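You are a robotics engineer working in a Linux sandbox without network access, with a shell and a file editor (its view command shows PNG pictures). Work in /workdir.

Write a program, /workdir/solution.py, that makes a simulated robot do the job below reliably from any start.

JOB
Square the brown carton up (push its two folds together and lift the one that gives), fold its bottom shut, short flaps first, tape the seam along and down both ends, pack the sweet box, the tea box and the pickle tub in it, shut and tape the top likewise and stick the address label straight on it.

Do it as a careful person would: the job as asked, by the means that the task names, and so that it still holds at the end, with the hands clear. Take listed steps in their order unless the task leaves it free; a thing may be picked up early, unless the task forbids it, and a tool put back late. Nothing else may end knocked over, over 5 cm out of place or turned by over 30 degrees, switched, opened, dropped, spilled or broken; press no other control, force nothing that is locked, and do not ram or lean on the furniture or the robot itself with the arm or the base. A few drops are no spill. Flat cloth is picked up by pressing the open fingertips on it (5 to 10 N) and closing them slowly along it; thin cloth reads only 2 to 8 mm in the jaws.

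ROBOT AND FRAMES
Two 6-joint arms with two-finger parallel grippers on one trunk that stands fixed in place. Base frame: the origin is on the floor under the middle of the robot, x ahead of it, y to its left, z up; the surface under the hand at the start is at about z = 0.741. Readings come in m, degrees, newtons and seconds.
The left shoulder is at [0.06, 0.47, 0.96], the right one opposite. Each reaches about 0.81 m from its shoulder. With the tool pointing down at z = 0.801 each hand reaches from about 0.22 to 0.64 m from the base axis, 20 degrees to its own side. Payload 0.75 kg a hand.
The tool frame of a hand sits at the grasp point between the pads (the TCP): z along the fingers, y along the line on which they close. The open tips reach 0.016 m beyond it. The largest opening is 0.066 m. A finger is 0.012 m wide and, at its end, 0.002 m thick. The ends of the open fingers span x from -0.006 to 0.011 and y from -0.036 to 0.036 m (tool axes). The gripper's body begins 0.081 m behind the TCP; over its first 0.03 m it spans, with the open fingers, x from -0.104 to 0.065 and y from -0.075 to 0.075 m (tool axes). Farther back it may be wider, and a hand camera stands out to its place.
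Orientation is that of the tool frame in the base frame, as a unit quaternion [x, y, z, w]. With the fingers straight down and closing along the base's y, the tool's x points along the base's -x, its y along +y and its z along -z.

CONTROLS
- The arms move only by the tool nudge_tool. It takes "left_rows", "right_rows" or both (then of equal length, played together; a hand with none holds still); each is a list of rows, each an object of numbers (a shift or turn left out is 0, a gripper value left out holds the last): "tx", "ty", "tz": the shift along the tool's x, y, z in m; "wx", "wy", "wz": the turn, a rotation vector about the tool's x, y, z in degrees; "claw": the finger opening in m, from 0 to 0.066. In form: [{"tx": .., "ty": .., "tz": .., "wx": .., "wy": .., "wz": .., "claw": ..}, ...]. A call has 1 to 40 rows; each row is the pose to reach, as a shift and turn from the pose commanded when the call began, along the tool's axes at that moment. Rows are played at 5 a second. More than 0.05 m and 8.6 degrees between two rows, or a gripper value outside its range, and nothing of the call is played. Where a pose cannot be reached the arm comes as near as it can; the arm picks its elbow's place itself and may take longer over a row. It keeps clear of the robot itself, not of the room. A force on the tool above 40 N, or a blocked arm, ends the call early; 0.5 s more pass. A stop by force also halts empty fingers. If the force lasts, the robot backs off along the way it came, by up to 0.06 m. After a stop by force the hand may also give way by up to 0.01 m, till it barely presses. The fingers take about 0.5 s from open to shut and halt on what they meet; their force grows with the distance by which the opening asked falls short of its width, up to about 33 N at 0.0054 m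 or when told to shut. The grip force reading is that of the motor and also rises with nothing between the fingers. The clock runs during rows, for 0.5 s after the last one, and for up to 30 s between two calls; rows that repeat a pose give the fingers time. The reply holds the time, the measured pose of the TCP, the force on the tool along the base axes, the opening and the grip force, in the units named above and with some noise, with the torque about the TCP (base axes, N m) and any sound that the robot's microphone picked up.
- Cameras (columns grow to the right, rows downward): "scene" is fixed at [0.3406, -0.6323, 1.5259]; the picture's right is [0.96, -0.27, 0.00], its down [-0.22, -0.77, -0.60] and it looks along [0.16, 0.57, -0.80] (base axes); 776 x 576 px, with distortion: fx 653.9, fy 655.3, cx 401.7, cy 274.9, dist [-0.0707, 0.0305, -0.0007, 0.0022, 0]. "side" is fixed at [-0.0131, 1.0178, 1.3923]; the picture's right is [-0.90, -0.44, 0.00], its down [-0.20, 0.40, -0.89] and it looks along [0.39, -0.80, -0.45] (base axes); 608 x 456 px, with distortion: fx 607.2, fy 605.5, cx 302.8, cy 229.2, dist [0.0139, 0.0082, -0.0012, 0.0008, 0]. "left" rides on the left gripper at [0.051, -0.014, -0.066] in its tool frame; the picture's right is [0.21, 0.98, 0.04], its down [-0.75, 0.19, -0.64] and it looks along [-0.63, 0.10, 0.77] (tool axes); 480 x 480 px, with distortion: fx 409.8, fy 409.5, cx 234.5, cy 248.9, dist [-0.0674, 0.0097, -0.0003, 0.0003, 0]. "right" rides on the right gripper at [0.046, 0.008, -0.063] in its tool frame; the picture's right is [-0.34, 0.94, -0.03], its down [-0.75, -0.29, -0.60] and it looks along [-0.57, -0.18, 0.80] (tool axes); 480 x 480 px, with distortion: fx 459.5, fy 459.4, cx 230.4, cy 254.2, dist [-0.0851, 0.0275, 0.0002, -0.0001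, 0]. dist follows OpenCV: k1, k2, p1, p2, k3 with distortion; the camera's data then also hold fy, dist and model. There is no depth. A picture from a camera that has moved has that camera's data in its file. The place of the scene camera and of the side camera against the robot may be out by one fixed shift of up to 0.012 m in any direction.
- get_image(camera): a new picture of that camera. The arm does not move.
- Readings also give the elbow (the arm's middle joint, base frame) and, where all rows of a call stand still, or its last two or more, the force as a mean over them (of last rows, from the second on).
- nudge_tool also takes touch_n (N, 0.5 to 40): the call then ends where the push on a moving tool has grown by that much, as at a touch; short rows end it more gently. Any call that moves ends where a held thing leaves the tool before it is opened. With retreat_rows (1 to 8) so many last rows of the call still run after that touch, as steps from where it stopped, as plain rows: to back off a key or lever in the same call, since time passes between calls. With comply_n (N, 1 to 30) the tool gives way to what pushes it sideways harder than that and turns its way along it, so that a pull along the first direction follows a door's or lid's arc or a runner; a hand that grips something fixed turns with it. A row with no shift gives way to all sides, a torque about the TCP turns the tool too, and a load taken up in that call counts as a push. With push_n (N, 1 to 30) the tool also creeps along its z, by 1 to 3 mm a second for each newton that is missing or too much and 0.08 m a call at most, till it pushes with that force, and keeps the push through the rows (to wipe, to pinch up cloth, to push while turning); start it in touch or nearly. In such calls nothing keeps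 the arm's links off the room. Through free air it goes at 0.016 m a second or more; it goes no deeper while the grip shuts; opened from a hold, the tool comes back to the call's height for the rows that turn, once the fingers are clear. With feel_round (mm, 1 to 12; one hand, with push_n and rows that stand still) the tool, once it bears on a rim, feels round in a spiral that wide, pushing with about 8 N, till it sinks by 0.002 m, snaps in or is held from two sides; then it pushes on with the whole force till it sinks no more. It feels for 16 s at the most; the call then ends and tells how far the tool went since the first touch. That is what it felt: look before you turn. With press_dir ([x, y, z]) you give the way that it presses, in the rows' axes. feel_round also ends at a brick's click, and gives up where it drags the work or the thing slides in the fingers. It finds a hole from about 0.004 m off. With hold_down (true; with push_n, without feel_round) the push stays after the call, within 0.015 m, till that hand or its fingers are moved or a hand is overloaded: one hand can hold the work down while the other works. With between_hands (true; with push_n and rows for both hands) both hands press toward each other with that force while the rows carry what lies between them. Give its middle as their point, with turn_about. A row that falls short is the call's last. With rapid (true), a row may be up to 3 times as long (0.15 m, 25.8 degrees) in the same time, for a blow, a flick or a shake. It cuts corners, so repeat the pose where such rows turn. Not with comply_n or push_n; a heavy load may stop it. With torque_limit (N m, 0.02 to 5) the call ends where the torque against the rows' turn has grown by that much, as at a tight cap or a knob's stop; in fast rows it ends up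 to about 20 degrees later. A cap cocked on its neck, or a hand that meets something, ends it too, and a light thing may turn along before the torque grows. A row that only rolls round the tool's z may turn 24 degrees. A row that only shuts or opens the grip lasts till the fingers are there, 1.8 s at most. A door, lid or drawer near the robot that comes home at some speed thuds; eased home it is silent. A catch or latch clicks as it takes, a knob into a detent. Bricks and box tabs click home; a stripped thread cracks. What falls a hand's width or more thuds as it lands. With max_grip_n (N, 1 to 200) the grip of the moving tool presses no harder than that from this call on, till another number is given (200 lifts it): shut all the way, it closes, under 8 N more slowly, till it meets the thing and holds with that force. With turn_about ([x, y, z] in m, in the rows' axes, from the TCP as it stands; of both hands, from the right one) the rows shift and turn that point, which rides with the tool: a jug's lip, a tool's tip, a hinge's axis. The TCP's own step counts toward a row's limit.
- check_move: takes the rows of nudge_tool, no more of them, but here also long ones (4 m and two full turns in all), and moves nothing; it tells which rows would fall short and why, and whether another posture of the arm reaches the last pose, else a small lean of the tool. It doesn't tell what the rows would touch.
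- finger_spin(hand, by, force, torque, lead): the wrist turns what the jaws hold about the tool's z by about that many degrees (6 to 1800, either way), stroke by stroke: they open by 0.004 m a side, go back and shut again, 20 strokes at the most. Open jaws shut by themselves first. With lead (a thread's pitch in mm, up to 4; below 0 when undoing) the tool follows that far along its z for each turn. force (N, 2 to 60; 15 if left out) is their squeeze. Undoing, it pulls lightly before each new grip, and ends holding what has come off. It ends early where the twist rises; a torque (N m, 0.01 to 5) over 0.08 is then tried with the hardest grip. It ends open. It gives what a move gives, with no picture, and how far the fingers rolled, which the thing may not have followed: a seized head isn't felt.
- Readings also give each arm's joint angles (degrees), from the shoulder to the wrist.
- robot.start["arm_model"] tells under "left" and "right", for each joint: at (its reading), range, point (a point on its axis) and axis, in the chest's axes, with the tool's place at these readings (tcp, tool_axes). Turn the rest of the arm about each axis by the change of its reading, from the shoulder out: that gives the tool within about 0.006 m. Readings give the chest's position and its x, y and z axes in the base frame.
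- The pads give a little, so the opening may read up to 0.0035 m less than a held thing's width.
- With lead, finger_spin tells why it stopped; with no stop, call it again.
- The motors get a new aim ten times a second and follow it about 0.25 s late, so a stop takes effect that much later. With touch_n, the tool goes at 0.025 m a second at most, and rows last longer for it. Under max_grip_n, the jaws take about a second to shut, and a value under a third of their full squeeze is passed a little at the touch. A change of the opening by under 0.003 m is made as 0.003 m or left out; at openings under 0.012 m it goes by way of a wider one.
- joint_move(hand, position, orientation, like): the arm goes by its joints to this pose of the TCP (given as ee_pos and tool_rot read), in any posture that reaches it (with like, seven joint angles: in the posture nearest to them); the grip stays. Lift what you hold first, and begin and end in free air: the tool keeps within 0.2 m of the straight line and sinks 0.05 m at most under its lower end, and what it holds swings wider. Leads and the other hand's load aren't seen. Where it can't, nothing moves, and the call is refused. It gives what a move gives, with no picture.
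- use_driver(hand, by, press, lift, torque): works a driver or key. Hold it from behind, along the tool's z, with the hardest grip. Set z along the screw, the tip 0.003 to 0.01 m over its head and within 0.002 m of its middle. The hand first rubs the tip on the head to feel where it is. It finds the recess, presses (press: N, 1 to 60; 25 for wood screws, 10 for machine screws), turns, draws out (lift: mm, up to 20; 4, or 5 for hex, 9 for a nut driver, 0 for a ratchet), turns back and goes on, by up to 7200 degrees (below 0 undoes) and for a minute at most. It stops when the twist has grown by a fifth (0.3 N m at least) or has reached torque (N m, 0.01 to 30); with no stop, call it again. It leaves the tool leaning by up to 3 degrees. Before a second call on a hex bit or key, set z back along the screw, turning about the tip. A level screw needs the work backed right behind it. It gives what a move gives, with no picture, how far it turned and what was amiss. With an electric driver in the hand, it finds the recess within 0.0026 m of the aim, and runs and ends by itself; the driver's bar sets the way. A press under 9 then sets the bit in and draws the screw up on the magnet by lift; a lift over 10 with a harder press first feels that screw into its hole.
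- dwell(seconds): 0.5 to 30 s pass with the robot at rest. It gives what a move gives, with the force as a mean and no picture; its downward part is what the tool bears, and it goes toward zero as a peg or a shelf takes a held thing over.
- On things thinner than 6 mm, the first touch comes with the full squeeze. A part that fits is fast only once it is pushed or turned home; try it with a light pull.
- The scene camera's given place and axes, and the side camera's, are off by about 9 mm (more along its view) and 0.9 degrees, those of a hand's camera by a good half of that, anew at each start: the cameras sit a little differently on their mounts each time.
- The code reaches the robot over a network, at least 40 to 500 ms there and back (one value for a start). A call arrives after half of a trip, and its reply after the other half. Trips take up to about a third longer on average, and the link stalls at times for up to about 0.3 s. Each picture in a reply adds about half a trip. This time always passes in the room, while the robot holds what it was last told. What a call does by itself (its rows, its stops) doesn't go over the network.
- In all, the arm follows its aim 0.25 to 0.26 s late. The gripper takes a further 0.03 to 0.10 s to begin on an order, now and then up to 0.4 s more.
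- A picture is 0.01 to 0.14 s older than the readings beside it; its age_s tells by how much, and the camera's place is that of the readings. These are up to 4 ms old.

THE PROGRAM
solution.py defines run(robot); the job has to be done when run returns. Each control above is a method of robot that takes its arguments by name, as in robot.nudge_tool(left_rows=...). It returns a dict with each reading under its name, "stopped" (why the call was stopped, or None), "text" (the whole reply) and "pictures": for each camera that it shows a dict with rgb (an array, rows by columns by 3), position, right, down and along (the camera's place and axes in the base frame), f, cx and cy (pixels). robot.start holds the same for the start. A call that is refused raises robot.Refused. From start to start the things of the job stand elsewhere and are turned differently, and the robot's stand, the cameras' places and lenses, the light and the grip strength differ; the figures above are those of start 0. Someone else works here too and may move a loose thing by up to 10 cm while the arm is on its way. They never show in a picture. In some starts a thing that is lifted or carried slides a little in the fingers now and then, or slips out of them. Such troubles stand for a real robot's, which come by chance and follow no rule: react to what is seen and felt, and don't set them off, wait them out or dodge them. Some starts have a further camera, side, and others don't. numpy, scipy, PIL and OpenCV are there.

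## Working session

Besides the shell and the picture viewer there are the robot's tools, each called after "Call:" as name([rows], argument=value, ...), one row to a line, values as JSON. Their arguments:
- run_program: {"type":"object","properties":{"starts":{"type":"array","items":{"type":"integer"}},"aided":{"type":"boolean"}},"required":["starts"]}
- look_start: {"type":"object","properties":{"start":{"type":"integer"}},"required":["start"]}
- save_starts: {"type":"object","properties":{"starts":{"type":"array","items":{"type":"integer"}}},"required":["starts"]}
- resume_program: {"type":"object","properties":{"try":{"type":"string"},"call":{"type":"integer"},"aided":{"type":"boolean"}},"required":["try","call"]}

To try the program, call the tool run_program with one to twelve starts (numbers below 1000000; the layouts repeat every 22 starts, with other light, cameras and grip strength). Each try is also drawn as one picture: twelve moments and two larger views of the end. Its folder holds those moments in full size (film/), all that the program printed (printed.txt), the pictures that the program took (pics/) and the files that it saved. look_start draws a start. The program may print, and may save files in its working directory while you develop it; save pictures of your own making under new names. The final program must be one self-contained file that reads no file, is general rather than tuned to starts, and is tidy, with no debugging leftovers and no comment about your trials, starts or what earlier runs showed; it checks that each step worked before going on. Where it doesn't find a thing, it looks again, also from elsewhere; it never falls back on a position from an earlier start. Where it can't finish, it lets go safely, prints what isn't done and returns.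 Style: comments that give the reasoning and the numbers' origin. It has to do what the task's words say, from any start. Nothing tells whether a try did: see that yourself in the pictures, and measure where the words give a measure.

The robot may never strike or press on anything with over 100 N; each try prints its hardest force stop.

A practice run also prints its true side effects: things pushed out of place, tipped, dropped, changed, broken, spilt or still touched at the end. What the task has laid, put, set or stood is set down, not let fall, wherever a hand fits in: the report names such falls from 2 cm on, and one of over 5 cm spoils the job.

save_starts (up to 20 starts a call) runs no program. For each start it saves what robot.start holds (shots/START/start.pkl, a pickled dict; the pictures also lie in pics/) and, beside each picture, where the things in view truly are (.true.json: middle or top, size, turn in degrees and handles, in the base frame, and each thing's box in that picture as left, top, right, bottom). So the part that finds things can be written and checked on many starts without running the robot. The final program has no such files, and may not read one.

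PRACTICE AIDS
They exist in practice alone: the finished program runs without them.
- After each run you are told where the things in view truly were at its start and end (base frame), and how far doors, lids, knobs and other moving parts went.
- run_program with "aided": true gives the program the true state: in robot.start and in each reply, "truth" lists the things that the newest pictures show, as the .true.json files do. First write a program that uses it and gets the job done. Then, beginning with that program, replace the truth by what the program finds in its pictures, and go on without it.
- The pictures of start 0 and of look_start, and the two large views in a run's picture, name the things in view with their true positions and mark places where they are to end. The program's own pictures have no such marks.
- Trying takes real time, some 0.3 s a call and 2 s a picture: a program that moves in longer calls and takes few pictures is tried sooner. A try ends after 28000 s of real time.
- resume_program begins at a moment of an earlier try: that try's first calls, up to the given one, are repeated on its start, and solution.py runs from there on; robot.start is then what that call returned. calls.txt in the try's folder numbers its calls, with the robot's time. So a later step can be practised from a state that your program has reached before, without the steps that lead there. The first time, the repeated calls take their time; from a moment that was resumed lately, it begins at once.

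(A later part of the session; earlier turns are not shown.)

```bash
cd /workdir && cat src/a_geom.py src/b_arm.py src/c_things.py
```

```text
import itertools
import re
from contextlib import suppress
from functools import lru_cache

import cv2
import numpy as np
from scipy.optimize import least_squares
from scipy.spatial.transform import Rotation

# ======================================================================== geometry

EX, EY, UP = np.eye(3)


class Failed(Exception):
    """A step cannot be done, or its check shows that it did not work."""


class NoRoom(Failed):
    """An arm finds no way to make a move. Nothing has moved."""


def unit(v):
    v = np.asarray(v, float)
    return v / np.linalg.norm(v)


def norm(v):
    return float(np.linalg.norm(v))


def sind(deg):
    return np.sin(np.radians(deg))


def cosd(deg):
    return np.cos(np.radians(deg))


def wrap(deg, period=360.):
    return (deg + period / 2) % period - period / 2


def heading(deg):
    return np.array([cosd(deg), sind(deg), 0.])


def azimuth(v):
    return float(np.degrees(np.arctan2(v[1], v[0])))


def level(v):
    return np.array([v[0], v[1], 0.])


def from_vec(w):
    return cv2.Rodrigues(np.array(w, float))[0]


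def to_vec(R):
    return Rotation.from_matrix(R).as_rotvec()


def rot(axis, deg):
    return from_vec(unit(axis) * np.radians(deg))


def axes_zx(z, x):
    """Axes with the given z, and x as near to the given one as it can be."""
    z = unit(z)
    x = unit(x - z * (z @ x))
    return np.column_stack([x, np.cross(z, x), z])


def pointing(toward, dip, roll=0.):
    """Tool axes: fingers along the level direction `toward`, `dip` degrees below level.

    At roll 0 the hand's camera is on top (or ahead, for a dip of 90); at 180 underneath.
    """
    d = unit(level(toward))
    return axes_zx(d * cosd(dip) - UP * sind(dip), d * sind(dip) + UP * cosd(dip)) @ rot(UP, roll)


class Pose:
    """A place and axes. `a @ b` chains poses, `a @ points` maps points."""

    def __init__(self, p=(0., 0., 0.), R=np.eye(3)):
        self.p, self.R = np.array(p, float), np.array(R, float)

    def __matmul__(self, other):
        if isinstance(other, Pose):
            return Pose(self.p + self.R @ other.p, self.R @ other.R)
        return np.asarray(other, float) @ self.R.T + self.p

    def inv(self):
        return Pose(-self.p @ self.R, self.R.T)

    def shifted(self, v):
        return Pose(self.p + v, self.R)

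    def back(self, distance):
        """Drawn back along its own z."""
        return self.shifted(-distance * self.R[:, 2])

    def turned(self, axis, deg, about):
        R = rot(axis, deg)
        return Pose(about + R @ (self.p - about), R @ self.R)

    def toward(self, other, share):
        return Pose(self.p + share * (other.p - self.p), self.R @ from_vec(share * to_vec(self.R.T @ other.R)))

    def angle_to(self, other):
        return float(np.degrees(np.arccos(np.clip((np.sum(self.R * other.R) - 1) / 2, -1, 1))))


def placed(p, yaw):
    return Pose(p, rot(UP, yaw))


def between(poses, step, turn):
    """The poses, filled in so that no two neighbours differ by more than step (m) and turn (degrees)."""
    out = [poses[0]]
    for a, b in zip(poses, poses[1:]):
        n = int(np.ceil(max(norm(b.p - a.p) / step, a.angle_to(b) / turn, 1.) - 1e-6))
        out += [a.toward(b, k / n) for k in range(1, n)] + [b]
    return out


class Box:
    """A block, given by its extents along the axes of a pose."""

    def __init__(self, pose, x, y, z):
        low, high = np.sort([x, y, z], axis=1).T
        self.pose, self.half = Pose(pose @ ((low + high) / 2), pose.R), (high - low) / 2

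    def moved(self, pose):
        return Box(pose @ self.pose, *zip(-self.half, self.half))

    def skin(self, step=.016):
        """Points that cover the faces."""
        ticks = [np.linspace(-h, h, int(np.ceil(2 * h / step)) + 1) for h in self.half]
        grid = np.stack(np.meshgrid(*ticks), -1).reshape(-1, 3)
        return self.pose @ grid[(np.abs(grid) > self.half - 1e-9).any(1)]


def skin_of(boxes):
    return np.concatenate([b.skin(.025) for b in boxes]) if boxes else None


class Solids:
    """Several boxes, stacked for quick distances."""

    def __init__(self, boxes):
        self.R = np.concatenate([b.pose.R.T for b in boxes]).astype(np.float32)
        self.offset = np.concatenate([b.pose.p @ b.pose.R for b in boxes]).astype(np.float32)[:, None]
        self.half = np.concatenate([b.half for b in boxes]).astype(np.float32)[:, None]

    def distance(self, points):
        """Signed distance of each point from the nearest box."""
        d = (np.abs(self.R @ points.T.astype(np.float32) - self.offset) - self.half).reshape(-1, 3, len(points))
        return (np.sqrt((np.maximum(d, 0) ** 2).sum(1)) + np.minimum(d.max(1), 0)).min(0)

    def hide(self, eye, points, grown=0.):
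        """Whether a box, grown by so much, lies between the eye and each point."""
        start, half = self.R @ eye[:, None] - self.offset, self.half + grown
        way = self.R @ (points - eye).T + 1e-12
        a, b = ((s * half - start) / way for s in (-1, 1))
        enter, leave = np.minimum(a, b).reshape(-1, 3, len(points)).max(1), np.maximum(a, b).reshape(-1, 3, len(points)).min(1)
        return ((enter < leave) & (enter > 0) & (enter < 1)).any(0)


# ======================================================================== the robot's build

# Link lengths and joint ranges are those of robot.start["arm_model"]. The three wrist axes meet in
# one point, so the joint angles for a pose follow in closed form.
SIDE = {'left': 1., 'right': -1.}
UPPER_ARM, FOREARM, HAND = np.hypot(.3, .06), .3, .2
CRANK = np.arctan2(.06, .3)
JOINT_LOW = np.radians([-175, -104, 2, -175, -105, -175])
JOINT_HIGH = np.radians([175, 70, 178, 175, 126, 175])
OPEN = .066
TIP = np.array([.0045, 0., .0155])          # middle of the fingers' ends, in tool axes

# The gripper's body in tool axes, measured in pictures: rail, camera, its bracket, the housing on
# the other side (two steps), its bracket, motor, wrist.
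BODY = [Box(Pose(), *extents) for extents in (
    ((-.022, .017), (-.076, .076), (-.100, -.076)),
    ((.040, .066), (-.028, .028), (-.096, -.064)),
    ((.015, .050), (-.020, .020), (-.108, -.085)),
    ((-.104, -.060), (-.024, .024), (-.111, -.092)),
    ((-.118, -.060), (-.024, .024), (-.138, -.111)),
    ((-.062, -.020), (-.015, .015), (-.138, -.110)),
    ((-.040, .020), (-.036, .036), (-.138, -.100)),
    ((-.030, .030), (-.040, .040), (-.225, -.138)))]
# A finger as three steps: x range, thickness, z range.
FINGER = (((-.008, .014), .010, (-.003, .016)), ((-.015, .018), .018, (-.021, -.003)), ((-.023, .021), .026, (-.076, -.021)))
TRUNK = [Box(Pose(), (-.4, .18), (-.6, .6), (.77, .835))] + [
    Box(Pose((.06, y, 0.)), (-.06, .06), (-.06, .06), (.83, .98)) for y in (-.47, .47)]


def shoulder(hand):
    return np.array([.06, .47 * SIDE[hand], .96])


def turn_y(a):
    c, s = np.cos(a), np.sin(a)
    return np.array([[c, 0, s], [0, 1, 0], [-s, 0, c]])


def turn_z(a):
    c, s = np.cos(a), np.sin(a)
    return np.array([[c, -s, 0], [s, c, 0], [0, 0, 1]])


def chain(hand, q):
    """The tool's pose, and a point on each joint's axis with that axis."""
    s, base = -SIDE[hand], shoulder(hand)
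    waist = turn_z(s * q[0])
    elbow = base + waist @ turn_y(q[1]) @ [.06, 0, .3]
    fore = waist @ turn_y(q[1] + q[2])
    wrist = elbow + FOREARM * fore[:, 2]
    rolled = fore @ turn_z(s * q[3])
    R = rolled @ turn_y(q[4]) @ turn_z(s * q[5])
    return (Pose(wrist + HAND * R[:, 2], R), np.array([base, base, elbow, wrist, wrist, wrist]),
            np.array([s * UP, waist[:, 1], waist[:, 1], s * fore[:, 2], rolled[:, 1], s * R[:, 2]]))


def inverse(hand, pose, flip):
    """Joint angles for a pose, elbow up, with the wrist bent one way or (flip) the other."""
    s, w = -SIDE[hand], pose.p - HAND * pose.R[:, 2] - shoulder(hand)
    d = norm(w)
    if not .1 < d < UPPER_ARM + FOREARM - 1e-3:
        return None
    waist, slant = np.arctan2(w[1], w[0]), np.arctan2(np.hypot(w[0], w[1]), w[2])
    q1 = slant - np.arccos((UPPER_ARM ** 2 + d * d - FOREARM ** 2) / (2 * UPPER_ARM * d)) - CRANK
    q2 = slant + np.arccos((FOREARM ** 2 + d * d - UPPER_ARM ** 2) / (2 * FOREARM * d)) - q1
    M = (turn_z(waist) @ turn_y(q1 + q2)).T @ pose.R
    k = -1. if flip else 1.
    return np.array([s * waist, q1, q2, s * np.arctan2(k * M[1, 2], k * M[0, 2]),
                     k * np.arccos(np.clip(M[2, 2], -1, 1)), s * np.arctan2(k * M[2, 1], -k * M[2, 0])])


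def with_tip(point, R, tip=TIP):
    """The tool's pose that puts a point of the fingers at `point`."""
    return Pose(point - R @ tip, R)


@lru_cache(maxsize=None)
def finger_points(opening):
    """Points on both fingers, which widen from the tip; each row is z, x range, inner and outer face."""
    shape = np.array([[.0155, -.001, .010, 0, .002], [-.040, -.023, .021, .002, .026], [-.076, -.023, .021, .004, .026]])
    points = []
    for z in (.0155, .008, 0, -.01, -.02, -.03, -.04, -.055, -.07):
        x0, x1, y0, y1 = (np.interp(-z, -shape[:, 0], shape[:, k]) for k in range(1, 5))
        points += [(x, s * (opening / 2 + y), z) for x in (x0, (x0 + x1) / 2, x1) for y in (y0, y1) for s in (-1, 1)]
    return np.array(points)


BODY_POINTS = np.concatenate([box.skin(.022) for box in BODY])
LINK_RADIUS = .036


def link_points(joints):
    """Points along the forearm and the outer half of the upper arm."""
    t = np.linspace(0, 1, 11)[:, None]
    return np.concatenate([joints[2] + t * (joints[3] - joints[2]), joints[2] + t[1:6] * (joints[1] - joints[2])])


def arm_boxes(hand, q, opening):
    tool, joints, axes = chain(hand, q)
    boxes = [b.moved(tool) for b in BODY]
    boxes += [Box(tool, x, (s * opening / 2, s * (opening / 2 + thick)), z) for s in (-1, 1) for x, thick, z in FINGER]
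    for a, b in ((joints[1], joints[2]), (joints[2], joints[3])):
        boxes.append(Box(Pose(a, axes_zx(b - a, axes[1])), (-.04, .04), (-.035, .035), (0, norm(b - a) + .02)))
    return boxes


def gravity_torques(hand, q):
    """What the joints bear (N m), with the links as three point masses."""
    tool, joints, axes = chain(hand, q)
    torques = np.zeros(6)
    for mass, centre, n in ((.8, joints[1] + .7 * (joints[2] - joints[1]), 2),
                            (.7, joints[2] + .6 * (joints[3] - joints[2]), 3), (.8, tool @ [-.012, 0, -.115], 6)):
        torques[:n] += (np.cross(centre - joints[:n], -9.81 * mass * UP) * axes[:n]).sum(1)
    return torques


def push_torques(hand, q, force, at):
    """The joints' torques for a force at a point of the tool."""
    tool, joints, axes = chain(hand, q)
    return (np.cross(tool @ at - joints, force) * axes).sum(1)


# ======================================================================== moving

SAG = np.radians([0, .16, .13, 1., .15, 0])       # how far the soft joints yield, per N m
GIVE = np.radians([.67, .3, .23, .8, .26, 1.])    # the same under a push, which the motors do not offset
ROW_KEYS = ('tx', 'ty', 'tz', 'wx', 'wy', 'wz')


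class Arm:
    """One arm's state. Poses are true ones: the readings, corrected by `errors`."""

    def __init__(self, hand):
        self.hand = hand
        # Joint offsets (6, rad), shift and tilt of the arm's foot (3 + 3), and of its camera (3 + 3).
        self.errors = np.zeros(18)
        self.drag = np.zeros(6)         # -1..1: which way each joint's friction last held it back
        self.trim = np.zeros(3)         # added to the aim where the hand came to rest beside it
        self.idle = True                # it may be moved out of the other arm's way
        self.carry(False)

    def carry(self, holding, load=(), weight=(0., TIP)):
        """Note what the hand holds: its boxes, and its weight (N) with the point where that acts, in tool axes."""
        self.holding, self.load, self.weight = holding, load, weight

    def foot(self):
        base = shoulder(self.hand)
        return Pose(base + self.errors[6:9], from_vec(self.errors[9:12])) @ Pose(-base)

    def pose_at(self, q):
        return self.foot() @ chain(self.hand, q + self.errors[:6])[0]

    def solve(self, pose, flip):
        q = inverse(self.hand, self.foot().inv() @ pose, flip)
        return None if q is None else q - self.errors[:6]

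    def read(self, reply):
        self.q = np.radians(np.delete(reply[self.hand + '_joint angles'], 2))
        self.reading = Pose(reply[self.hand + '_ee_pos'], chain(self.hand, self.q)[0].R)
        self.force = np.array(reply.get(self.hand + '_mean force', reply[self.hand + '_ft_force']))
        self.width = reply[self.hand + '_width']

    @property
    def pose(self):
        # The position is read more finely than the joint angles are.
        return self.pose_at(self.q).shifted(self.reading.p - chain(self.hand, self.q)[0].p)

    def order_for(self, q, ease=1.):
        """The pose to order so that the joints, which sag and stick, come to rest at q."""
        self.drag = ease * np.clip(self.drag + np.degrees(q - self.aim_q) / .4, -1, 1)
        self.aim_q = q
        torque = gravity_torques(self.hand, q)
        friction = np.radians([.2, .12 + .064 * abs(torque[1]), .36, .16, .14, .24])
        lift = GIVE * push_torques(self.hand, q, self.weight[0] * UP, self.weight[1])
        return chain(self.hand, q - SAG * torque + lift + self.drag * friction)[0]

    @property
    def flipped(self):
        return self.aim_q[4] + self.errors[4] < 0

    def pressing(self, pose, force, at=TIP):
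        """The aim under which the soft arm stays at `pose` while its point `at` exerts `force`."""
        q = self.solve(pose, self.flipped)
        if q is None:
            raise Failed(f'the {self.hand} arm does not reach')
        return self.pose_at(q + GIVE * push_torques(self.hand, q, force, at))

    def take_stock(self):
        """After a stop the robot orders the pose that it measures, and sags from there."""
        self.aim, self.aim_q, self.drag, self.trim = self.pose, self.q, np.zeros(6), np.zeros(3)
        self.order = self.order_for(self.q)

    def follow(self, poses, flip):
        """Joint angles along the poses in one posture, or None where it does not reach them smoothly."""
        path = []
        for pose in poses:
            q = self.solve(pose, flip)
            # A straight wrist or elbow is avoided: there a small step needs a large turn of the joints.
            if q is None or (q < JOINT_LOW + .05).any() or (q > JOINT_HIGH - .05).any() or abs(q[4]) < .12 or q[2] < .5:
                return None
            if path and np.abs(q - path[-1]).max() > .9:
                return None
            path.append(q)

    def clearance(self, q, opening, solids, finger_solids=None, load=None):
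        """The least gap between the arm and the solids. The fingers may be given solids of their own."""
        tool, joints, _ = chain(self.hand, q + self.errors[:6])
        tool = self.foot() @ tool
        links = link_points(joints)
        gaps = solids.distance(np.concatenate([links, tool @ BODY_POINTS]))
        gaps[:len(links)] -= LINK_RADIUS
< truncated lines 385-444 >
...          row['claw'] = float(claw)
            if self.note(self.robot.nudge_tool(**call, **options)):
                first += 40
                continue
            # Card that slides off both fingers is reported as lost even if the hand only pushed it.
            stop = re.search(r'in row (\d+) \((\w+) hand\): the held thing left', self.reply['stopped'])
            if not stop or getattr(self, stop[2]).holding:
                return False
            first += int(stop[1])
            self.move_both({arm: [poses[first - 1]] for arm, poses in rows.items()}, rest=0)
        return True

    def move(self, arm, poses, step=.025, turn=7., rest=1, claw=None, **options):
        """Go straight through the poses. `rest` rows at the end let the lagging arm arrive."""
        poses = between([arm.aim] + (poses if isinstance(poses, list) else [poses]), step, turn)[1:]
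        return self.play({arm: poses + poses[-1:] * rest}, {arm: claw}, **options)

    def move_both(self, ways, step=.025, turn=7., rest=1, **options):
        """As move, for both arms in step; `ways` gives each as many poses."""
        rows = {arm: [arm.aim] for arm in ways}
        for goals in zip(*ways.values()):
            pairs = [(rows[arm][-1], goal) for arm, goal in zip(ways, goals)]
            n = max(len(between(pair, step, turn)) - 1 for pair in pairs)
            for arm, (a, b) in zip(ways, pairs):
                rows[arm] += [a.toward(b, k / n) for k in range(1, n + 1)]
        return self.play({arm: r[1:] + r[-1:] * rest for arm, r in rows.items()}, {}, **options)

    def grip(self, arm, opening, **options):
        self.move(arm, arm.aim, rest=3, claw=opening, **options)
        return arm.width

    def settle(self, *arms):
        """Take out most of what the hands, in free air, still lie off their aims."""
        for arm in arms:
            arm.trim = np.clip(arm.trim + .75 * (arm.aim.p - arm.pose.p), -.012, .012)
        self.move_both({arm: [arm.aim] for arm in arms})

    def creep(self, arm, goal, stages=3):
        """Go straight to the goal in stages, and before each take out what the hand lies beside its line."""
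        start, way = arm.aim, unit(goal.p - arm.aim.p)
        for k in range(1, stages + 1):
            off = arm.aim.p - arm.pose.p
            arm.trim = np.clip(arm.trim + .75 * (off - way * (off @ way)), -.012, .012)
            if not self.move(arm, start.toward(goal, k / stages), step=.008):
                return False
        return True

    def wait(self, seconds):
        self.note(self.robot.dwell(seconds=seconds))

    def route(self, arm, goal, margin):
        """Joint angles to pass on the way to `goal`: none, or the shortest free one of many random detours."""
        solids, load, start = self.solids(arm), skin_of(arm.load), arm.q
        lever = np.array([.6, .6, .45, .2, .25, .14]) + (.1 if arm.load else 0)    # metres swept per radian

        def gap(q):
            return arm.clearance(q, arm.width, solids, load=load)

        ends = [(q, gap(q) - .002) for q in (start, goal)]

        def free(a, b):
            n = int(norm((b - a) * lever) / .02) + 2
            for k in sorted(range(1, n + 1), key=lambda k: -(k & -k)):      # coarse steps first
                q = a + (b - a) * k / n
                # The ends may lie nearer to things than the margin; it grows with the way from them.
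                if gap(q) < min(margin, *(g + .12 * norm((q - end) * lever) for end, g in ends)):
                    return False
            return True

        def detour(q):
            return np.clip(q + self.chance.normal([0, -.3, -.1, 0, 0, 0], [.3, .25, .3, .4, .4, .4]) * self.chance.uniform(.2, 1.5),
                           JOINT_LOW + .1, JOINT_HIGH - .1)

        if free(start, goal):
            return []
        for count in (40, 200, 600):
            ways = [[detour(start + (goal - start) * self.chance.random())] for _ in range(count)]
            ways += [[detour(start), detour(goal)] for _ in range(count)]
            ways = [w for w in ways if all(q[2] > .5 and abs(q[4]) > .1 and chain(arm.hand, q)[1][3, 0] > .1 for q in w)]
            for way in sorted(ways, key=lambda w: np.linalg.norm(np.diff([start, *w, goal], axis=0) * lever, axis=1).sum()):
                if all(free(a, b) for a, b in zip([start, *way], [*way, goal])):
                    return way
        raise NoRoom(f'no free way for the {arm.hand} arm')

    def go(self, arm, goal, margin=.03):
        """Move by the joints, through free air, to the joint angles `goal`."""
        arm.trim = np.zeros(3)
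        for q in self.route(arm, goal, margin) + [goal]:
            self.swing(arm, q)

    def swing(self, arm, q, depth=0):
        start = arm.aim_q = arm.q
        order = arm.order_for(q)
        try:
            reply = self.robot.joint_move(hand=arm.hand, position=order.p.tolist(), like=np.insert(np.degrees(q), 2, 0).tolist(),
                                          orientation=Rotation.from_matrix(order.R).as_quat().tolist())
        except self.robot.Refused as refusal:
            # joint_move refuses ways that bulge or sink much; their halves do so less.
            if depth == 3:
                raise Failed(f'the {arm.hand} arm cannot go on: {refusal}')
            self.swing(arm, (start + q) / 2, depth + 1)
            self.swing(arm, q, depth + 1)
            return
        arm.aim, arm.order = arm.pose_at(q), order
        if not self.note(reply):
            raise Failed(f'the {arm.hand} arm was stopped on its way')

    def park(self, arm):
        """Fold the arm up over its own side of the trunk, out of the other's way."""
        self.go(arm, np.radians([5, -35, 105, 0, 85, 0]))
        arm.idle = True

    def choose(self, move, ignored=(), alone=False, enough=.02):
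        """The best option of a move that the arm can follow, as (joint angles, poses, ...).

        Costs count in metres of clearance, and more clearance than `enough` earns nothing.
        """
        arm, best, best_score = getattr(self, move.hand), None, -np.inf
        solids = [self.solids(None if alone else arm, (*ignored, *move.ignores, *more)) for more in ((), move.touches)]
        load = skin_of(move.load)
        for option in sorted(move.options, key=lambda o: o[0]):
            if enough - option[0] <= best_score:
                break
            poses = between(option[1], .04, 12.)
            for flip in (False, True):
                path = arm.follow(poses, flip)
                if path is None:
                    continue
                cost = option[0] + .0005 * np.abs(path[0] - arm.q).max() + .02 * max(0., .45 - np.abs(path[:, 4]).min())
                gap = enough
                for q in path[::-1]:
                    gap = min(gap, arm.clearance(q, move.opening, *solids, load))
                    if gap < move.least or gap - cost <= best_score:
                        break
                else:
                    best, best_score = (path, *option[1:]), gap - cost
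        if best is None:
            raise NoRoom(f'the {arm.hand} arm finds no room for its move')
        return best

    def begin(self, move, margin=.025, alone=False):
        """Bring the hand, opened as the move needs it, to where the move begins. Gives (poses, ...)."""
        arm = getattr(self, move.hand)
        other = self.other(arm)
        path, *chosen = self.choose(move, alone=alone or other.idle)
        if other.idle:
            passing = [*np.linspace(arm.q, path[0], 12), *path]
            if min(arm.clearance(q, OPEN, Solids(other.boxes()), load=skin_of(arm.load)) for q in passing) < .05:
                self.park(other)
        if not arm.holding and abs(arm.width - move.opening) > .003:
            self.grip(arm, move.opening)
        self.go(arm, path[0], margin)
        arm.idle = False
        return chosen


class Move:
    """The ways in which a hand can do something, as options of (cost, poses, ...).

    The whole arm may come near the things that it `ignores`; the fingers and their load may
    also come near those that it `touches`. To all else the gap is to be `least` or more.
    """

    def __init__(self, hand, opening, options, ignores=(), touches=(), load=(), least=.003):
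        self.hand, self.opening, self.options = hand, opening, options
        self.ignores, self.touches, self.load, self.least = ignores, touches, load, least


# ======================================================================== the things

# The carton is a stock size: inside length and width, board, flap length, gap beside a flap.
LENGTH, WIDTH, BOARD, FLAP, SLOT = .21, .15, .004, .075, .0035
FRONT, RIGHT, BACK, LEFT = range(4)
BOTTOM, TOP = -1, 1
SPAN = (LENGTH, WIDTH, LENGTH, WIDTH)
CREASE = (.0505, .0465, .0505, .0465)       # from mid-height; the short flaps fold under the long ones
LID = CREASE[FRONT] + BOARD / 2             # outside of the shut top or bottom


class Carton:
    """The carton's shape. Its pose is in the middle of the front wall's inside, the wall that
    lies on the table at first: x to the right, y to the carton's top, z into the carton."""

    def __init__(self, pose, corner=2.):
        self.pose, self.corner = pose, corner           # corner: 2 degrees when flat, 90 when square
        self.flaps = {(k, end): 0. for k in range(4) for end in (BOTTOM, TOP)}

    def edge(self, k):
        """The middle of the crease at which wall k begins."""
        side = WIDTH * np.array([cosd(self.corner), 0, sind(self.corner)])
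        return self.pose @ (EX * LENGTH * (.5 if k % 4 in (1, 2) else -.5) + side * (k % 4 > 1))

    @property
    def middle(self):
        return (self.edge(0) + self.edge(2)) / 2

    def wall(self, k):
        """x along the wall, y to the top, z inward."""
        a, b, y = self.edge(k), self.edge(k + 1), self.pose.R[:, 1]
        x = unit(b - a)
        z = np.cross(x, y)
        return Pose((a + b) / 2 - z * BOARD / 2, np.column_stack([x, y, z]))

    def flap(self, k, end, angle=None):
        """x along the crease, y from there along the flap, z to its inner side."""
        angle = self.flaps[k, end] if angle is None else angle
        return self.wall(k) @ Pose((0, end * CREASE[k], 0), np.diag([end, end, 1.]) @ rot(EX, angle))

    def wall_box(self, k):
        return Box(self.wall(k), (-SPAN[k] / 2, SPAN[k] / 2), (-CREASE[k], CREASE[k]), (-BOARD / 2, BOARD / 2))

    def flap_box(self, k, end, angle=None):
        return Box(self.flap(k, end, angle), (SLOT - SPAN[k] / 2, SPAN[k] / 2 - SLOT), (0, FLAP), (-BOARD / 2, BOARD / 2))

    def boxes(self, without=()):
        return ([self.wall_box(k) for k in range(4) if k not in without]
                + [self.flap_box(*key) for key in self.flaps if key not in without])

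    def at(self, pose, corner=None):
        moved = Carton(pose, corner or self.corner)
        moved.flaps = dict(self.flaps)
        return moved

    @property
    def upper(self):
        return TOP if self.pose.R[2, 1] > 0 else BOTTOM

    def facing(self, direction):
        """The upper flap on that side."""
        return min(range(4), key=lambda k: self.wall(k).R[:, 2] @ direction), self.upper

    @property
    def lid(self):
        """In the middle between the upper creases, x along the seam and away from the left arm."""
        return placed(self.middle + UP * CREASE[FRONT], wrap(azimuth(self.pose.R[:, 0]) + 60, 180) - 60)


def standing(spot, corner=90., upper=BOTTOM):
    """The carton on its open top flaps or on its shut bottom, with its middle over the spot and its seam along the spot's x."""
    along = spot.R[:, 0]
    carton = Carton(Pose(R=np.column_stack([along, upper * UP, np.cross(along, upper * UP)])), corner)
    carton.pose = carton.pose.shifted(spot.p + UP * (LID if upper == TOP else CREASE[FRONT] + FLAP) - carton.middle)
    if upper == TOP:
        carton.flaps.update({(k, BOTTOM): 90. for k in range(4)})
    return carton


def block(x, y, z):
    return np.array(list(itertools.product(x, y, z)))


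def disc(centre, radius):
    return np.array([centre + radius * heading(a) for a in range(0, 360, 12)])


def drum(pose, radius, z):
    """A cylinder as four boxes."""
    return [Box(pose @ placed((0, 0, 0), a), (-.96 * radius, .96 * radius), (-.38 * radius, .38 * radius), z) for a in (0, 45, 90, 135)]


class Thing:
    """A loose thing, known by its colour. Its pose lies on the table under its middle."""

    period = 360.               # the turn after which it looks the same
    size_doubt = .003           # how far its size may be from the usual one
    roughness = .0028           # and its outline from the simple shape
    faint = 0                   # so many of its corners may not show in its colour

    def __init__(self, name, colour, size):
        self.name, self.colour, self.size, self.pose = name, colour, np.array(size), None
        self.area = size[0] * size[1]

    def boxes(self, pose=None):
        x, y, z = self.size
        return [Box(pose or self.pose, (-x / 2, x / 2), (-y / 2, y / 2), (0, z))]


class Packet(Thing):
    period = 180.

    def corners(self, size):
        return block((-.5, .5), (-.5, .5), (0, 1)) * size


class Tub(Thing):
    period, faint = 30., 30

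    def corners(self, size):
        return np.concatenate([disc(UP * size[2] * h, size[0] * r) for h, r in ((0, .45), (.75, .5), (1, .5))])

    def boxes(self, pose=None):
        return drum(pose or self.pose, self.size[0] / 2, (0, self.size[2]))


class Label(Thing):
    """The label on its feeder; x points from its free end to the feeder's back."""

    period, size_doubt = 180., .0003

    def corners(self, size):
        return block((-.5, .5), (-.5, .5), (1,)) * size

    def boxes(self, pose=None):
        return [Box(pose or self.pose, (-.035, .087), (-.061, .061), (0, self.size[2])),
                Box(pose or self.pose, (-.057, 0), (-.038, .038), self.size[2] + np.array([-.002, 0]))]


class Gun(Thing):
    """The tape gun, lying on its side; x runs from the handle to the nose. Its red parts are the hub and the handle."""

    roughness = .0036

    def corners(self, size):
        return np.concatenate([disc(np.array([.037, .0095, .056]), .037), block((-.153, -.03), (-.026, -.008), (.016, .043))])

    def boxes(self, pose=None):
        pose = pose or self.pose
        return [Box(pose, (-.153, -.02), (-.027, -.007), (.012, .046)), Box(pose, (.09, .153), (-.062, .02), (0, .058)),
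                *drum(pose @ Pose((.037, .0095, 0)), .055, (0, .055))]


def leaflet_sheet(x):
    """An A3 sheet that leans back, given by the middle and the heading of its lower edge, and the table's height."""
    return [Box(Pose((x[0], x[1], x[3]), rot(UP, x[2]) @ rot(EY, -62)), (0, .297), (-.21, .21), (0, .001))]


def table_top(x):
    """Given by its near left corner, the heading of its left edge and its height."""
    return [Box(placed((x[0], x[1], x[3]), x[2]), (0, .6), (-1.15, 0), (-.001, 0))]
```

```bash
cd /workdir && cat src/e_find.py; cat exp/full.py; cat exp/g2.py
```

```text
# ======================================================================== finding the things

TABLE = .741                    # the table's height as the task gives it, until it has been measured
FLAT = Carton(Pose(UP * BOARD))
FLAT_TOP = FLAT.boxes(without=[FRONT, RIGHT, *itertools.product((FRONT, RIGHT), (BOTTOM, TOP))])

# How far the robot's readings are expected to be out, in the order of Arm.errors, and the scene camera's.
ARM_DOUBT = np.concatenate([np.radians([.6, .6, .6, 3, 3, 3]), [.003] * 3, np.radians([.5] * 3), [.005] * 3, np.radians([.4] * 3)])
SCENE_DOUBT = np.concatenate([[.01] * 3, np.radians([1] * 3)])
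# Swerve, dip and roll of the views that calibrate an arm. They differ widely, so that each joint's error shows.
SURVEY = ((-25, 60, 40), (30, 42, 100), (0, 80, 160), (-45, 38, 200), (30, 50, 260), (-30, 60, 330))


def flat_top(x):
    """The upper layer of the flat carton; x is its place and turn, then its height and two tilts."""
    x = np.concatenate([x, [TABLE, 0, 0][len(x) - 3:]])
    pose = Pose((x[0], x[1], x[3]), rot(UP, x[2]) @ from_vec(np.radians([x[4], x[5], 0])))
    return [b.moved(pose) for b in FLAT_TOP]


def flat_in_view(view, guess, counts):
    """Where the flat carton seems to lie to a camera that is not calibrated, and its edges there; or None."""
    spans = (.032, .032, 8)
    x = [*scan([view], flat_top, around(guess, spans, counts), spans), TABLE]
    x = search([view], flat_top, x, (.012, .012, 2, .024), 9)[0]
    x, share, edges = polish([view], flat_top, [*x, 0, 0], (.03, .03, 6, .03, 6, 6), reaches=(12, 8, 5, 3, 2))
    return (x[:3], edges[0]) if share > .45 else None


def calibrate(body, views, guess):
    """Fit the errors of both arms and of the cameras, so that all views show the same flat carton.

    Gives the carton's place and the views that agree with it, or None if too few do.
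    """
    sightings = [s for view in views if view.arm and (s := flat_in_view(view, guess, (3, 3, 2)))]
    if len(sightings) < 6:
        return None
    needed = .7 * len(sightings)
    first = np.append(np.median([x for x, _ in sightings], axis=0), TABLE)
    # From afar a crease passes for an edge, so the scene camera searches less than a flap's length round.
    sightings += [s for view in views if not view.arm and (s := flat_in_view(view, first[:3], (1, 1, 1)))]
    doubt = np.concatenate([ARM_DOUBT, ARM_DOUBT, SCENE_DOUBT, [.1, .1, 20, .01]])
    edges = [e for _, e in sightings]

    def shape(z):
        body.left.errors, body.right.errors, body.scene_errors, change = np.split(z * doubt, [18, 36, 42])
        for view in views:
            view.place()
        return flat_top(first + change)

    def misses(z):
        plates = shape(z)
        return np.concatenate([e.misses(plates) for e in edges] + [1.5 * z])

    z = np.zeros(len(doubt))
    for scale, reach in ((20, 0), (3, 0), (1, 6), (1, 3), (.7, 2)):
        z = np.clip(least_squares(misses, z, loss='soft_l1', f_scale=scale, max_nfev=6).x, -4, 4)
        if reach:
            plates = shape(z)
            edges = [Edges(view, plates, reach).match() for view in views]
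    good = [e.view for e in edges if e.share(plates) > .45 and (e.view.arm or np.abs(z[36:42]).max() < 3.5)]
    counts = [sum(view.arm is arm for view in good) for arm in body.arms]
    return (first + (z * doubt)[42:], good) if min(counts) >= 3 and sum(counts) > needed else None


class Bench:
    """What is known of the table and of the things on it."""

    def __init__(self, body):
        self.body, self.sight, self.height = body, Sight(body), TABLE
        # The usual sizes; the true ones are measured.
        self.goods = [Packet('sweet box', 'pink', (.1, .055, .036)), Packet('tea box', 'green', (.081, .05, .04)),
                      Tub('pickle tub', 'yellow', (.056, .056, .043))]
        self.label = Label('address label', 'white', (.114, .076, .075))
        self.gun = Gun('tape gun', 'red', (.07, .06, .055))

    def enter(self, thing, pose):
        thing.pose = pose
        self.body.things[thing.name] = thing.boxes()

    def enter_carton(self, carton):
        self.carton = carton
        self.body.things['carton'] = carton.boxes()
        return carton

    def patches(self, thing, views):
        """(view, outline, middle, area) of the patches that may belong to the thing."""
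        top = self.height + thing.size[2]
        taken = self.body.solids(without=[name for name in self.body.things if name == thing.name or name not in ('leaflet', 'counter', 'tape gun')])
        return [(view, *patch) for view in views for patch in self.sight.patches(view, thing.colour, top)
                if .15 < patch[2] / thing.area < 4.5 and taken.distance(np.array([[*patch[1], top]]))[0] > .005]

    def fit(self, thing, patches, guess, doubt):
        """The pose near the guess (x, y, yaw) that explains the patches there, on how many whole outlines it rests, and a score."""
        def corners(x):
            return placed((x[0], x[1], self.height), x[2]) @ thing.corners(x[3:])

        radius = np.linalg.norm(thing.corners(thing.size)[:, :2], axis=1).max() + .01
        near = [patch for patch in patches if norm(patch[2] - guess[:2]) < radius]
        sightings = [(view, np.concatenate([patch[1] for patch in group])) for view, group in itertools.groupby(near, lambda patch: patch[0])]
        blinds = [b for name, boxes in self.body.things.items() if name not in (thing.name, 'table', 'counter') for b in boxes]
        while sightings:
            x, misses, seen = fit_outline(sightings, corners, thing.faint, [*guess, *thing.size], [*doubt, *[thing.size_doubt] * 3], blinds)
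            if misses.max() < thing.roughness:
                return placed((x[0], x[1], self.height), x[2]), seen.sum(), seen @ (thing.roughness - misses + .0005)
            del sightings[misses.argmax()]
        return None, 0., 0.

    def spot(self, thing, views):
        """Find the thing anywhere in the views and note its place; False if they do not show it well."""
        patches = self.patches(thing, views)

        def support(middle):
            return sum(max([min(area / thing.area, 1) for v, _, m, area in patches if v is view and norm(m - middle) < .04] + [0])
                       for view in views)

        fits, tried = [], []
        for middle in sorted((patch[2] for patch in patches), key=support, reverse=True):
            if len(tried) < 4 and all(norm(middle - m) > .04 for m in tried):
                tried.append(middle)
                fits += [self.fit(thing, patches, [*middle, yaw], (.1, .1, 200)) for yaw in np.arange(-60, min(thing.period - 60, 90), 60)]
        fits = [(score, pose) for pose, seen, score in fits if seen > .7]
        if fits:
            pose = max(fits, key=lambda fit: fit[0])[1]
            self.enter(thing, placed(pose.p, wrap(azimuth(pose.R[:, 0]), thing.period)))
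        return bool(fits)

    def confirm(self, thing, view):
        """Whether a close view shows the thing about where it is thought to be. Its place is refined by that."""
        pose, seen, _ = self.fit(thing, self.patches(thing, [view]), [*thing.pose.p[:2], azimuth(thing.pose.R[:, 0])], (.01, .01, 5))
        if seen > .05:
            self.enter(thing, pose)
        return thing.pose is pose

    def seek(self, thing, arm, views=()):
        """Look for the thing where it was last, then from higher up and all over the table."""
        if views and self.spot(thing, views):
            return
        views = []
        looks = [(arm, thing.pose.p + UP * thing.size[2], *way) for way in ((.3, 0, 65), (.42, 25, 55))] if thing.pose else []
        for hand in (arm, self.body.other(arm)):
            looks += [(hand, np.array([x, y * SIDE[hand.hand], self.height]), .45, swerve, 60)
                      for x, y, swerve in ((.42, .2, -20), (.55, .1, 20), (.35, .05, 0), (.5, .4, 0), (.4, .6, 0))]
        for look in looks:
            with suppress(NoRoom):
                views = [self.sight.look(*look), *views[:1]]
                if self.spot(thing, views + self.sight.overview()):
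                    return
        raise Failed(f'the {thing.name} is nowhere to be seen')

    def track(self, views, shift=.015, corners=None, flaps=None):
        """Fit the carton's place to the views; also its corner and some flaps, each within the given (least, most) angles."""
        last, flaps = self.carton, flaps or {}
        unsure = [4 + list(last.flaps).index(key) for key in flaps]
        sure = [k for k in range(12) if k not in unsure]

        def carton_at(x):
            carton = last.at(last.pose, x[3])
            carton.pose = carton.pose.shifted(level(last.middle - carton.middle)).turned(UP, x[2], last.middle).shifted([x[0], x[1], x[4]])
            carton.flaps.update(zip(flaps, x[5:]))
            return carton

        def shape(x):
            return carton_at(x).boxes()

        def best(seeds, spans, count, only):
            return max((search(views, shape, x, spans, count, only=only) for x in seeds), key=lambda found: found[1])[0]

        low, high = corners or (last.corner, last.corner)
        x = np.array([0, 0, 0, (low + high) / 2, 0, *(np.mean(angles) for angles in flaps.values())])
        spans = np.array([.016, .016, 7, min(8, (high - low) / 2), 0] + [0] * len(flaps))
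        n = int(np.ceil(shift / .016))
        x = best(around(x, spans, [n, n, min(n, 3), int((high - low) / 16.1) + 1] + [1] * (len(x) - 4)), spans, 7, sure)
        x = best([x], .35 * spans, 7, sure)
        for k, (low, high) in enumerate(flaps.values()):
            swing = 10. * np.eye(len(x))[5 + k]
            x = best([x + swing * step for step in np.linspace(low - high, high - low, int((high - low) / 16) + 2) / 20], swing, 11, [unsure[k]])
        x, share, _ = polish(views, shape, x, [*spans[:4], .002] + [10] * len(flaps), reaches=(5, 3, 2))
        x[5:] = [np.clip(angle, *bounds) for angle, bounds in zip(x[5:], flaps.values())]
        self.share = share
        return self.enter_carton(carton_at(x)) if share > .33 else None

    def watch(self, arms, shift=.015, corners=None, flaps=None):
        """Find the carton with the scene camera and those of the given arms; failing that, from other sides and farther round."""
        for distance, swerve, dip in ((.36, 0, 55), (.42, 30, 50), (.5, -20, 60)):
            views = []
            for arm in arms:
                with suppress(NoRoom):
                    views.append(self.sight.look(arm, self.carton.middle + .02 * UP, distance, swerve, dip))
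            if self.track(views + self.sight.overview(), shift, corners, flaps):
                return self.carton
            shift = min(4 * shift, .11)
        raise Failed('the carton is not to be seen as it should be')

    def find_flat(self):
        """A first, rough sight of the flat carton."""
        middle = np.array([.43, -.16, TABLE])
        for arm, distance in ((None, 0), (self.body.right, .55), (self.body.left, .55), (self.body.right, .45)):
            with suppress(NoRoom):
                view = self.sight.look(arm, middle - .06 * EY, distance, 0, 70) if arm else self.sight.picture()
                if sighting := flat_in_view(view, [*middle[:2], -90], (6, 7, 5)):
                    return sighting[0]
        raise Failed('the carton is nowhere to be seen')

    def survey(self):
        """Look at the flat carton from many sides, calibrate the robot on it, and find everything else."""
        body, sight = self.body, self.sight
        # Until the things are known, the hands keep above the low ones and before the leaflet.
        body.things = {'table': [Box(Pose(), (.15, 1.2), (-1, 1), (.6, .84))], 'leaflet': [Box(Pose(), (.5, 1.2), (-1, .1), (.6, 1.02))]}
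        for attempt in range(3):
            overviews, guess, views = [sight.picture()], self.find_flat(), []
            middle = placed((*guess[:2], TABLE), guess[2]) @ [WIDTH / 2, 0, 0]
            body.things['leaflet'] = [Box(Pose(), (middle[0] + .17, 1.2), (-1, .1), (.6, 1.02))]
            for arm, targets in ((body.left, [(.42, .3, TABLE)]), (body.right, [middle - .33 * EY])):
                with suppress(NoRoom):
                    overviews += [sight.look(arm, np.array(target), .5, 0, 75) for target in targets]
            for arm in (body.right, body.left):
                overviews.append(sight.picture())
                for swerve, dip, roll in SURVEY[::1 if arm.q[5] > 0 else -1]:
                    with suppress(NoRoom):
                        views.append(sight.look(arm, middle, .38 + .03 * attempt, swerve, dip, roll))
                with suppress(NoRoom):
                    overviews.append(sight.look(arm, middle + [.03, .3 * SIDE[arm.hand], 0], .48, 0, 62))
            views += [view for view in overviews if not view.arm] + [sight.picture()]
            if calibrated := calibrate(body, views, guess):
                return self.find_things(*calibrated, overviews)
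        raise Failed('the pictures of the flat carton do not agree')

    def find_things(self, x, good, overviews):
        body, sight = self.body, self.sight
        for arm in body.arms:
            arm.take_stock()
        views = list(dict.fromkeys(good + [view for view in overviews if any(view.arm is other.arm for other in good)]))
        for view in views:
            view.place()
        self.height = x[3]
        self.enter_carton(Carton(placed((x[0], x[1], x[3] + BOARD), x[2])))
        self.find_furniture(views, x)
        sight.learn_colours(views, np.concatenate([b.pose @ (block((-.6, 0, .6), (-.6, 0, .6), (1,)) * b.half) for b in flat_top(x)]),
                            self.table @ block(np.arange(.02, .45, .013), np.arange(-.5, -.02, .03), (0,)))
        self.seek(self.gun, body.right, views)
        for thing in (self.label, *self.goods):
            self.seek(thing, body.left, views)

    def find_furniture(self, views, flat):
        """The table's near and left edges, and the leaflet that stands behind the carton."""
        def find(shape, guess, counts, looks):
            spans = (.03, .03, 5, 0)
            x = scan(views, shape, around([*guess, self.height], spans, (*counts, 1)), spans, looks)
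            return polish(views, shape, x, spans, looks)[0]

        x = find(table_top, (.26, .37, 0), (5, 7, 3), warm)
        self.table = placed((x[0], x[1], self.height), x[2])
        self.body.things['table'] = [Box(Pose(), (.1, 1.3), (-1.2, 1), (.6, self.height))]
        # Things lie on the counter to the left, too.
        self.body.things['counter'] = [Box(self.table, (0, .7), (-.01, .5), (0, .055))]
        x = find(leaflet_sheet, (flat[0] + .25, flat[1] - .09, 0), (5, 8, 5), pale)
        foot = placed((x[0], x[1], self.height), x[2])
        self.body.things['leaflet'] = [Box(foot @ Pose(R=rot(EY, -62)), (0, .3), (-.212, .212), (-.16, .002))]

MAKE=Job
STOP=None; PRE=''
def truth_carton(T):
    T={n[13:]:t for n,t in T.items() if n.startswith('brown carton')}; N=('front','right','back','left')
    w=next((90+f*(T[f'{n} wall']['now']-90) for n,f in(('left',1),('right',1),('back',-1)) if f'{n} wall' in T),None)
    if w is None: return None
    c=Carton(Pose(),w); A=[];B=[]
    for k,n in enumerate(N):
        t=T.get(n+' wall' if k else '')
        if t: A.append(c.wall(k).p); B.append(t['centre'])
        for e,en in((-1,'bottom'),(1,'top')):
            t=T.get(f'{n} {en} flap'); c.flaps[k,e]=t['now'] if t else np.nan
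            if t: A.append(c.flap_box(k,e).pose.p); B.append(t['centre'])
    A,B=np.array(A),np.array(B); R=Rotation.align_vectors(B-B.mean(0),A-A.mean(0))[0].as_matrix()
    c.pose=Pose(B.mean(0)-R@A.mean(0),R); return c
def merged(views):
    T={}
    for v in views: T.update(v.truth)
    return T
_picture=Sight.picture
def picture(self,arm=None):
    v=_picture(self,arm); v.n=SPY.n; v.truth=dict(SPY.now); return v
Sight.picture=picture
def gauge(): return getattr(JOB,'G',Pose())
_track=Bench.track
def track(self,views,shift=.015,corners=None,flaps=None):
    last=self.carton; t0=time.time(); c=_track(self,views,shift,corners,flaps); t=truth_carton(merged(views))
    os.makedirs('tr',exist_ok=True); pickle.dump(([v.n for v in views],[(v.rgb,v.told,v.q,v.arm and v.arm.hand,v.focal,v.centre,v.dist,v.pose,v.robot) for v in views],last,(shift,corners,flaps),t,gauge(),c),open(f'tr/{SPY.n}.pkl','wb'))
    s=f'track #{SPY.n} v{len(views)} {time.time()-t0:.0f}s share {self.share:.2f}'
    if c: s+=f' moved {I((c.middle-last.middle)*1e3)} {wrap(azimuth(c.pose.R[:,0])-azimuth(last.pose.R[:,0]),180):.0f} corner {c.corner:.0f} flaps {I([c.flaps[k] for k in flaps or {}])}'
    if t:
        e=c or last; e=e.at(gauge()@e.pose); up=abs(e.pose.R[2,1])>.5
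        s+=f' | ERR {I((e.middle-t.middle)*1e3)} {wrap(azimuth(e.pose.R[:,0])-azimuth(t.pose.R[:,0]),180):.1f} true corner {t.corner:.0f} tilt {np.degrees(np.arccos(min(1,abs(t.pose.R[2,1 if up else 2])))):.0f} flaps '+str([round(t.flaps[t.facing(-e.wall(k[0]).R[:,2])],0) for k in flaps or {}]).replace('.0','').replace(' ','')
    say(s); return c
Bench.track=track
def report(tag,thing,views,ok):
    t=merged(views).get({'tape gun':'red tape gun'}.get(thing.name,thing.name)); s=f'{tag} #{SPY.n} {thing.name} {ok}'
    if t and ok and hasattr(JOB,'G'):
        p=gauge()@thing.pose; s+=f' ERR {I((p.p-t["centre"])[:2]*1e3)} {wrap(azimuth(p.R[:,0])-t["yaw"]-90*(thing.name=="address label"),thing.period):.0f}'
        if norm((p.p-t["centre"])[:2])<.004 and (thing.period<90 or abs(wrap(azimuth(p.R[:,0])-t["yaw"]-90*(thing.name=="address label"),thing.period))<3): return ok
    if hasattr(JOB,'G') or not ok: say(s)
    return ok
_spot=Bench.spot; Bench.spot=lambda s,thing,views:report('spot',thing,views,_spot(s,thing,views))
_confirm=Bench.confirm; Bench.confirm=lambda s,thing,view:report('confirm',thing,[view],_confirm(s,thing,view))
def main(job):
    steps=job.steps(); exec(PRE,globals(),dict(job=job,body=job.body,bench=job.bench,left=job.left,right=job.right))
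    for k in range(getattr(job,'k',0),STOP or len(steps)):
        job.k=k; checkpoint(job,f's{k}'); say('--',steps[k][0]); steps[k][1]()
        if k==0:
            t=truth_carton(SPY.T)
            if t: job.G=t.pose@job.bench.carton.pose.inv(); say('gauge',I((job.G@job.bench.carton.middle-job.bench.carton.middle)*1e3),round(azimuth(job.G.R[:,0]),1))
            class V: truth=SPY.T
            for g in(*job.bench.goods,job.bench.gun,job.bench.label): report('survey',g,[V],True)
        if k==1: job.plan.swept=[]; say(' '.join(f'{n} {I([*s.p[:2]*1e3,azimuth(s.R[:,0])])}' for n,s in vars(job.plan).items() if isinstance(s,Pose)))

MAKE=Job
STOP=None; PRE=''
def truth_carton(T):
    T={n[13:]:t for n,t in T.items() if n.startswith('brown carton')}; N=('front','right','back','left')
    w=next((90+f*(T[f'{n} wall']['now']-90) for n,f in(('left',1),('right',1),('back',-1)) if f'{n} wall' in T),None)
    if w is None: return None
    c=Carton(Pose(),w); A=[];B=[]
    for k,n in enumerate(N):
        t=T.get(n+' wall' if k else '')
        if t: A.append(c.wall(k).p); B.append(t['centre'])
        for e,en in((-1,'bottom'),(1,'top')):
            t=T.get(f'{n} {en} flap'); c.flaps[k,e]=t['now'] if t else np.nan
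            if t: A.append(c.flap_box(k,e).pose.p); B.append(t['centre'])
    A,B=np.array(A),np.array(B); R=Rotation.align_vectors(B-B.mean(0),A-A.mean(0))[0].as_matrix()
    c.pose=Pose(B.mean(0)-R@A.mean(0),R); return c
def merged(views):
    T={}
    for v in views: T.update(v.truth)
    return T
_picture=Sight.picture
def picture(self,arm=None):
    v=_picture(self,arm); v.n=SPY.n; v.truth=dict(SPY.now); return v
Sight.picture=picture
def gauge(): return getattr(JOB,'G',Pose())
_track=Bench.track
def track(self,views,shift=.015,corners=None,flaps=None):
    last=self.carton; t0=time.time(); c=_track(self,views,shift,corners,flaps); t=truth_carton(merged(views))
    os.makedirs('tr',exist_ok=True); pickle.dump(([v.n for v in views],[(v.rgb,v.told,v.q,v.arm and v.arm.hand,v.focal,v.centre,v.dist,v.pose,v.robot) for v in views],last,(shift,corners,flaps),t,gauge(),c),open(f'tr/{SPY.n}.pkl','wb'))
    s=f'track #{SPY.n} v{len(views)} {time.time()-t0:.0f}s share {self.share:.2f}'
    if c: s+=f' moved {I((c.middle-last.middle)*1e3)} {wrap(azimuth(c.pose.R[:,0])-azimuth(last.pose.R[:,0]),180):.0f} corner {c.corner:.0f} flaps {I([c.flaps[k] for k in flaps or {}])}'
    if t:
        e=c or last; e=e.at(gauge()@e.pose); up=abs(e.pose.R[2,1])>.5
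        s+=f' | ERR {I((e.middle-t.middle)*1e3)} {wrap(azimuth(e.pose.R[:,0])-azimuth(t.pose.R[:,0]),180):.1f} true corner {t.corner:.0f} tilt {np.degrees(np.arccos(min(1,abs(t.pose.R[2,1 if up else 2])))):.0f} flaps '+str([round(t.flaps[t.facing(-e.wall(k[0]).R[:,2])],0) for k in flaps or {}]).replace('.0','').replace(' ','')
    say(s); return c
Bench.track=track
def report(tag,thing,views,ok):
    t=merged(views).get({'tape gun':'red tape gun'}.get(thing.name,thing.name)); s=f'{tag} #{SPY.n} {thing.name} {ok}'
    if t and ok and hasattr(JOB,'G'):
        p=gauge()@thing.pose; s+=f' ERR {I((p.p-t["centre"])[:2]*1e3)} {wrap(azimuth(p.R[:,0])-t["yaw"]-90*(thing.name=="address label"),thing.period):.0f}'
        if norm((p.p-t["centre"])[:2])<.004 and (thing.period<90 or abs(wrap(azimuth(p.R[:,0])-t["yaw"]-90*(thing.name=="address label"),thing.period))<3): return ok
    if hasattr(JOB,'G') or not ok: say(s)
    return ok
_spot=Bench.spot; Bench.spot=lambda s,thing,views:report('spot',thing,views,_spot(s,thing,views))
_confirm=Bench.confirm; Bench.confirm=lambda s,thing,view:report('confirm',thing,[view],_confirm(s,thing,view))
def main(job):
    steps=job.steps(); exec(PRE,globals(),dict(job=job,body=job.body,bench=job.bench,left=job.left,right=job.right))
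    for k in range(getattr(job,'k',0),STOP or len(steps)):
        job.k=k; checkpoint(job,f's{k}'); say('--',steps[k][0]); steps[k][1]()
        if k==0:
            t=truth_carton(SPY.T)
            if t: job.G=t.pose@job.bench.carton.pose.inv(); say('gauge',I((job.G@job.bench.carton.middle-job.bench.carton.middle)*1e3),round(azimuth(job.G.R[:,0]),1))
            class V: truth=SPY.T
            for g in(*job.bench.goods,job.bench.gun,job.bench.label): report('survey',g,[V],True)
        if k==1: job.plan.swept=[]; say(' '.join(f'{n} {I([*s.p[:2]*1e3,azimuth(s.R[:,0])])}' for n,s in vars(job.plan).items() if isinstance(s,Pose)))
def main(job):
    body,right,left,bench,roll=job.body,job.right,job.left,job.bench,job.roll; lid=bench.carton.lid; c0=bench.carton
    job.take_gun(); _,far,near=body.begin(taping(lid,bench.gun),.02,alone=True); say(far,near)
    def R(tag,*st,**k):
        body.heard=''; at=roll(*st,**k); say(tag,SPY.n,I(at*1e3),right.width,body.heard)
    for j,(off,e,step) in enumerate(((0,far,.012),(-.025,98,.004),(-.048,far,.004))):
        bench.carton=c0.at(c0.pose.shifted(off*lid.R[:,1]))
        if j: roll((-WALL - .02, ROOF + .03, 50, 0, 0), (-.06, ROOF + .03, 65, 0, 0), (.04, ROOF + .025, 85, 0, 0), (WALL + .02, ROOF + .025, 90, 0, 0),(WALL + .02, -TAIL, e, 0, 0), step=.018)
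        R('pre',(WALL+.012,-TAIL,e,0,0)); body.settle(right)
        R('press',(WALL,-TAIL,e,-11,0),step=.005)
        R('up',(WALL,-.03,e,-11,2),step=step)
        R('up',(WALL,-.008,e,-11,3),step=step)
        R('edge',(WALL, .002, e, -5, 4), (WALL - .002, ROOF + .012, 90, -2, 4)); bench.sight.picture()
        R('top',(END - .008, ROOF+.012, 85, -4, 2), (END - .02, ROOF, 85, -4, -7), (.04, ROOF, 85, -4, -8),(.04, ROOF, 85, 0, -10))
        if not j:
            body.move(left, [left.pose, left.pose.back(.08)], step=.015)
            (above, hold), = body.begin(steadying(lid), .015)
            body.move(left, [hold, left.pressing(hold, -18 * UP)], step=.01)
        say('whole',job.end_strip(near)); bench.sight.picture()
```

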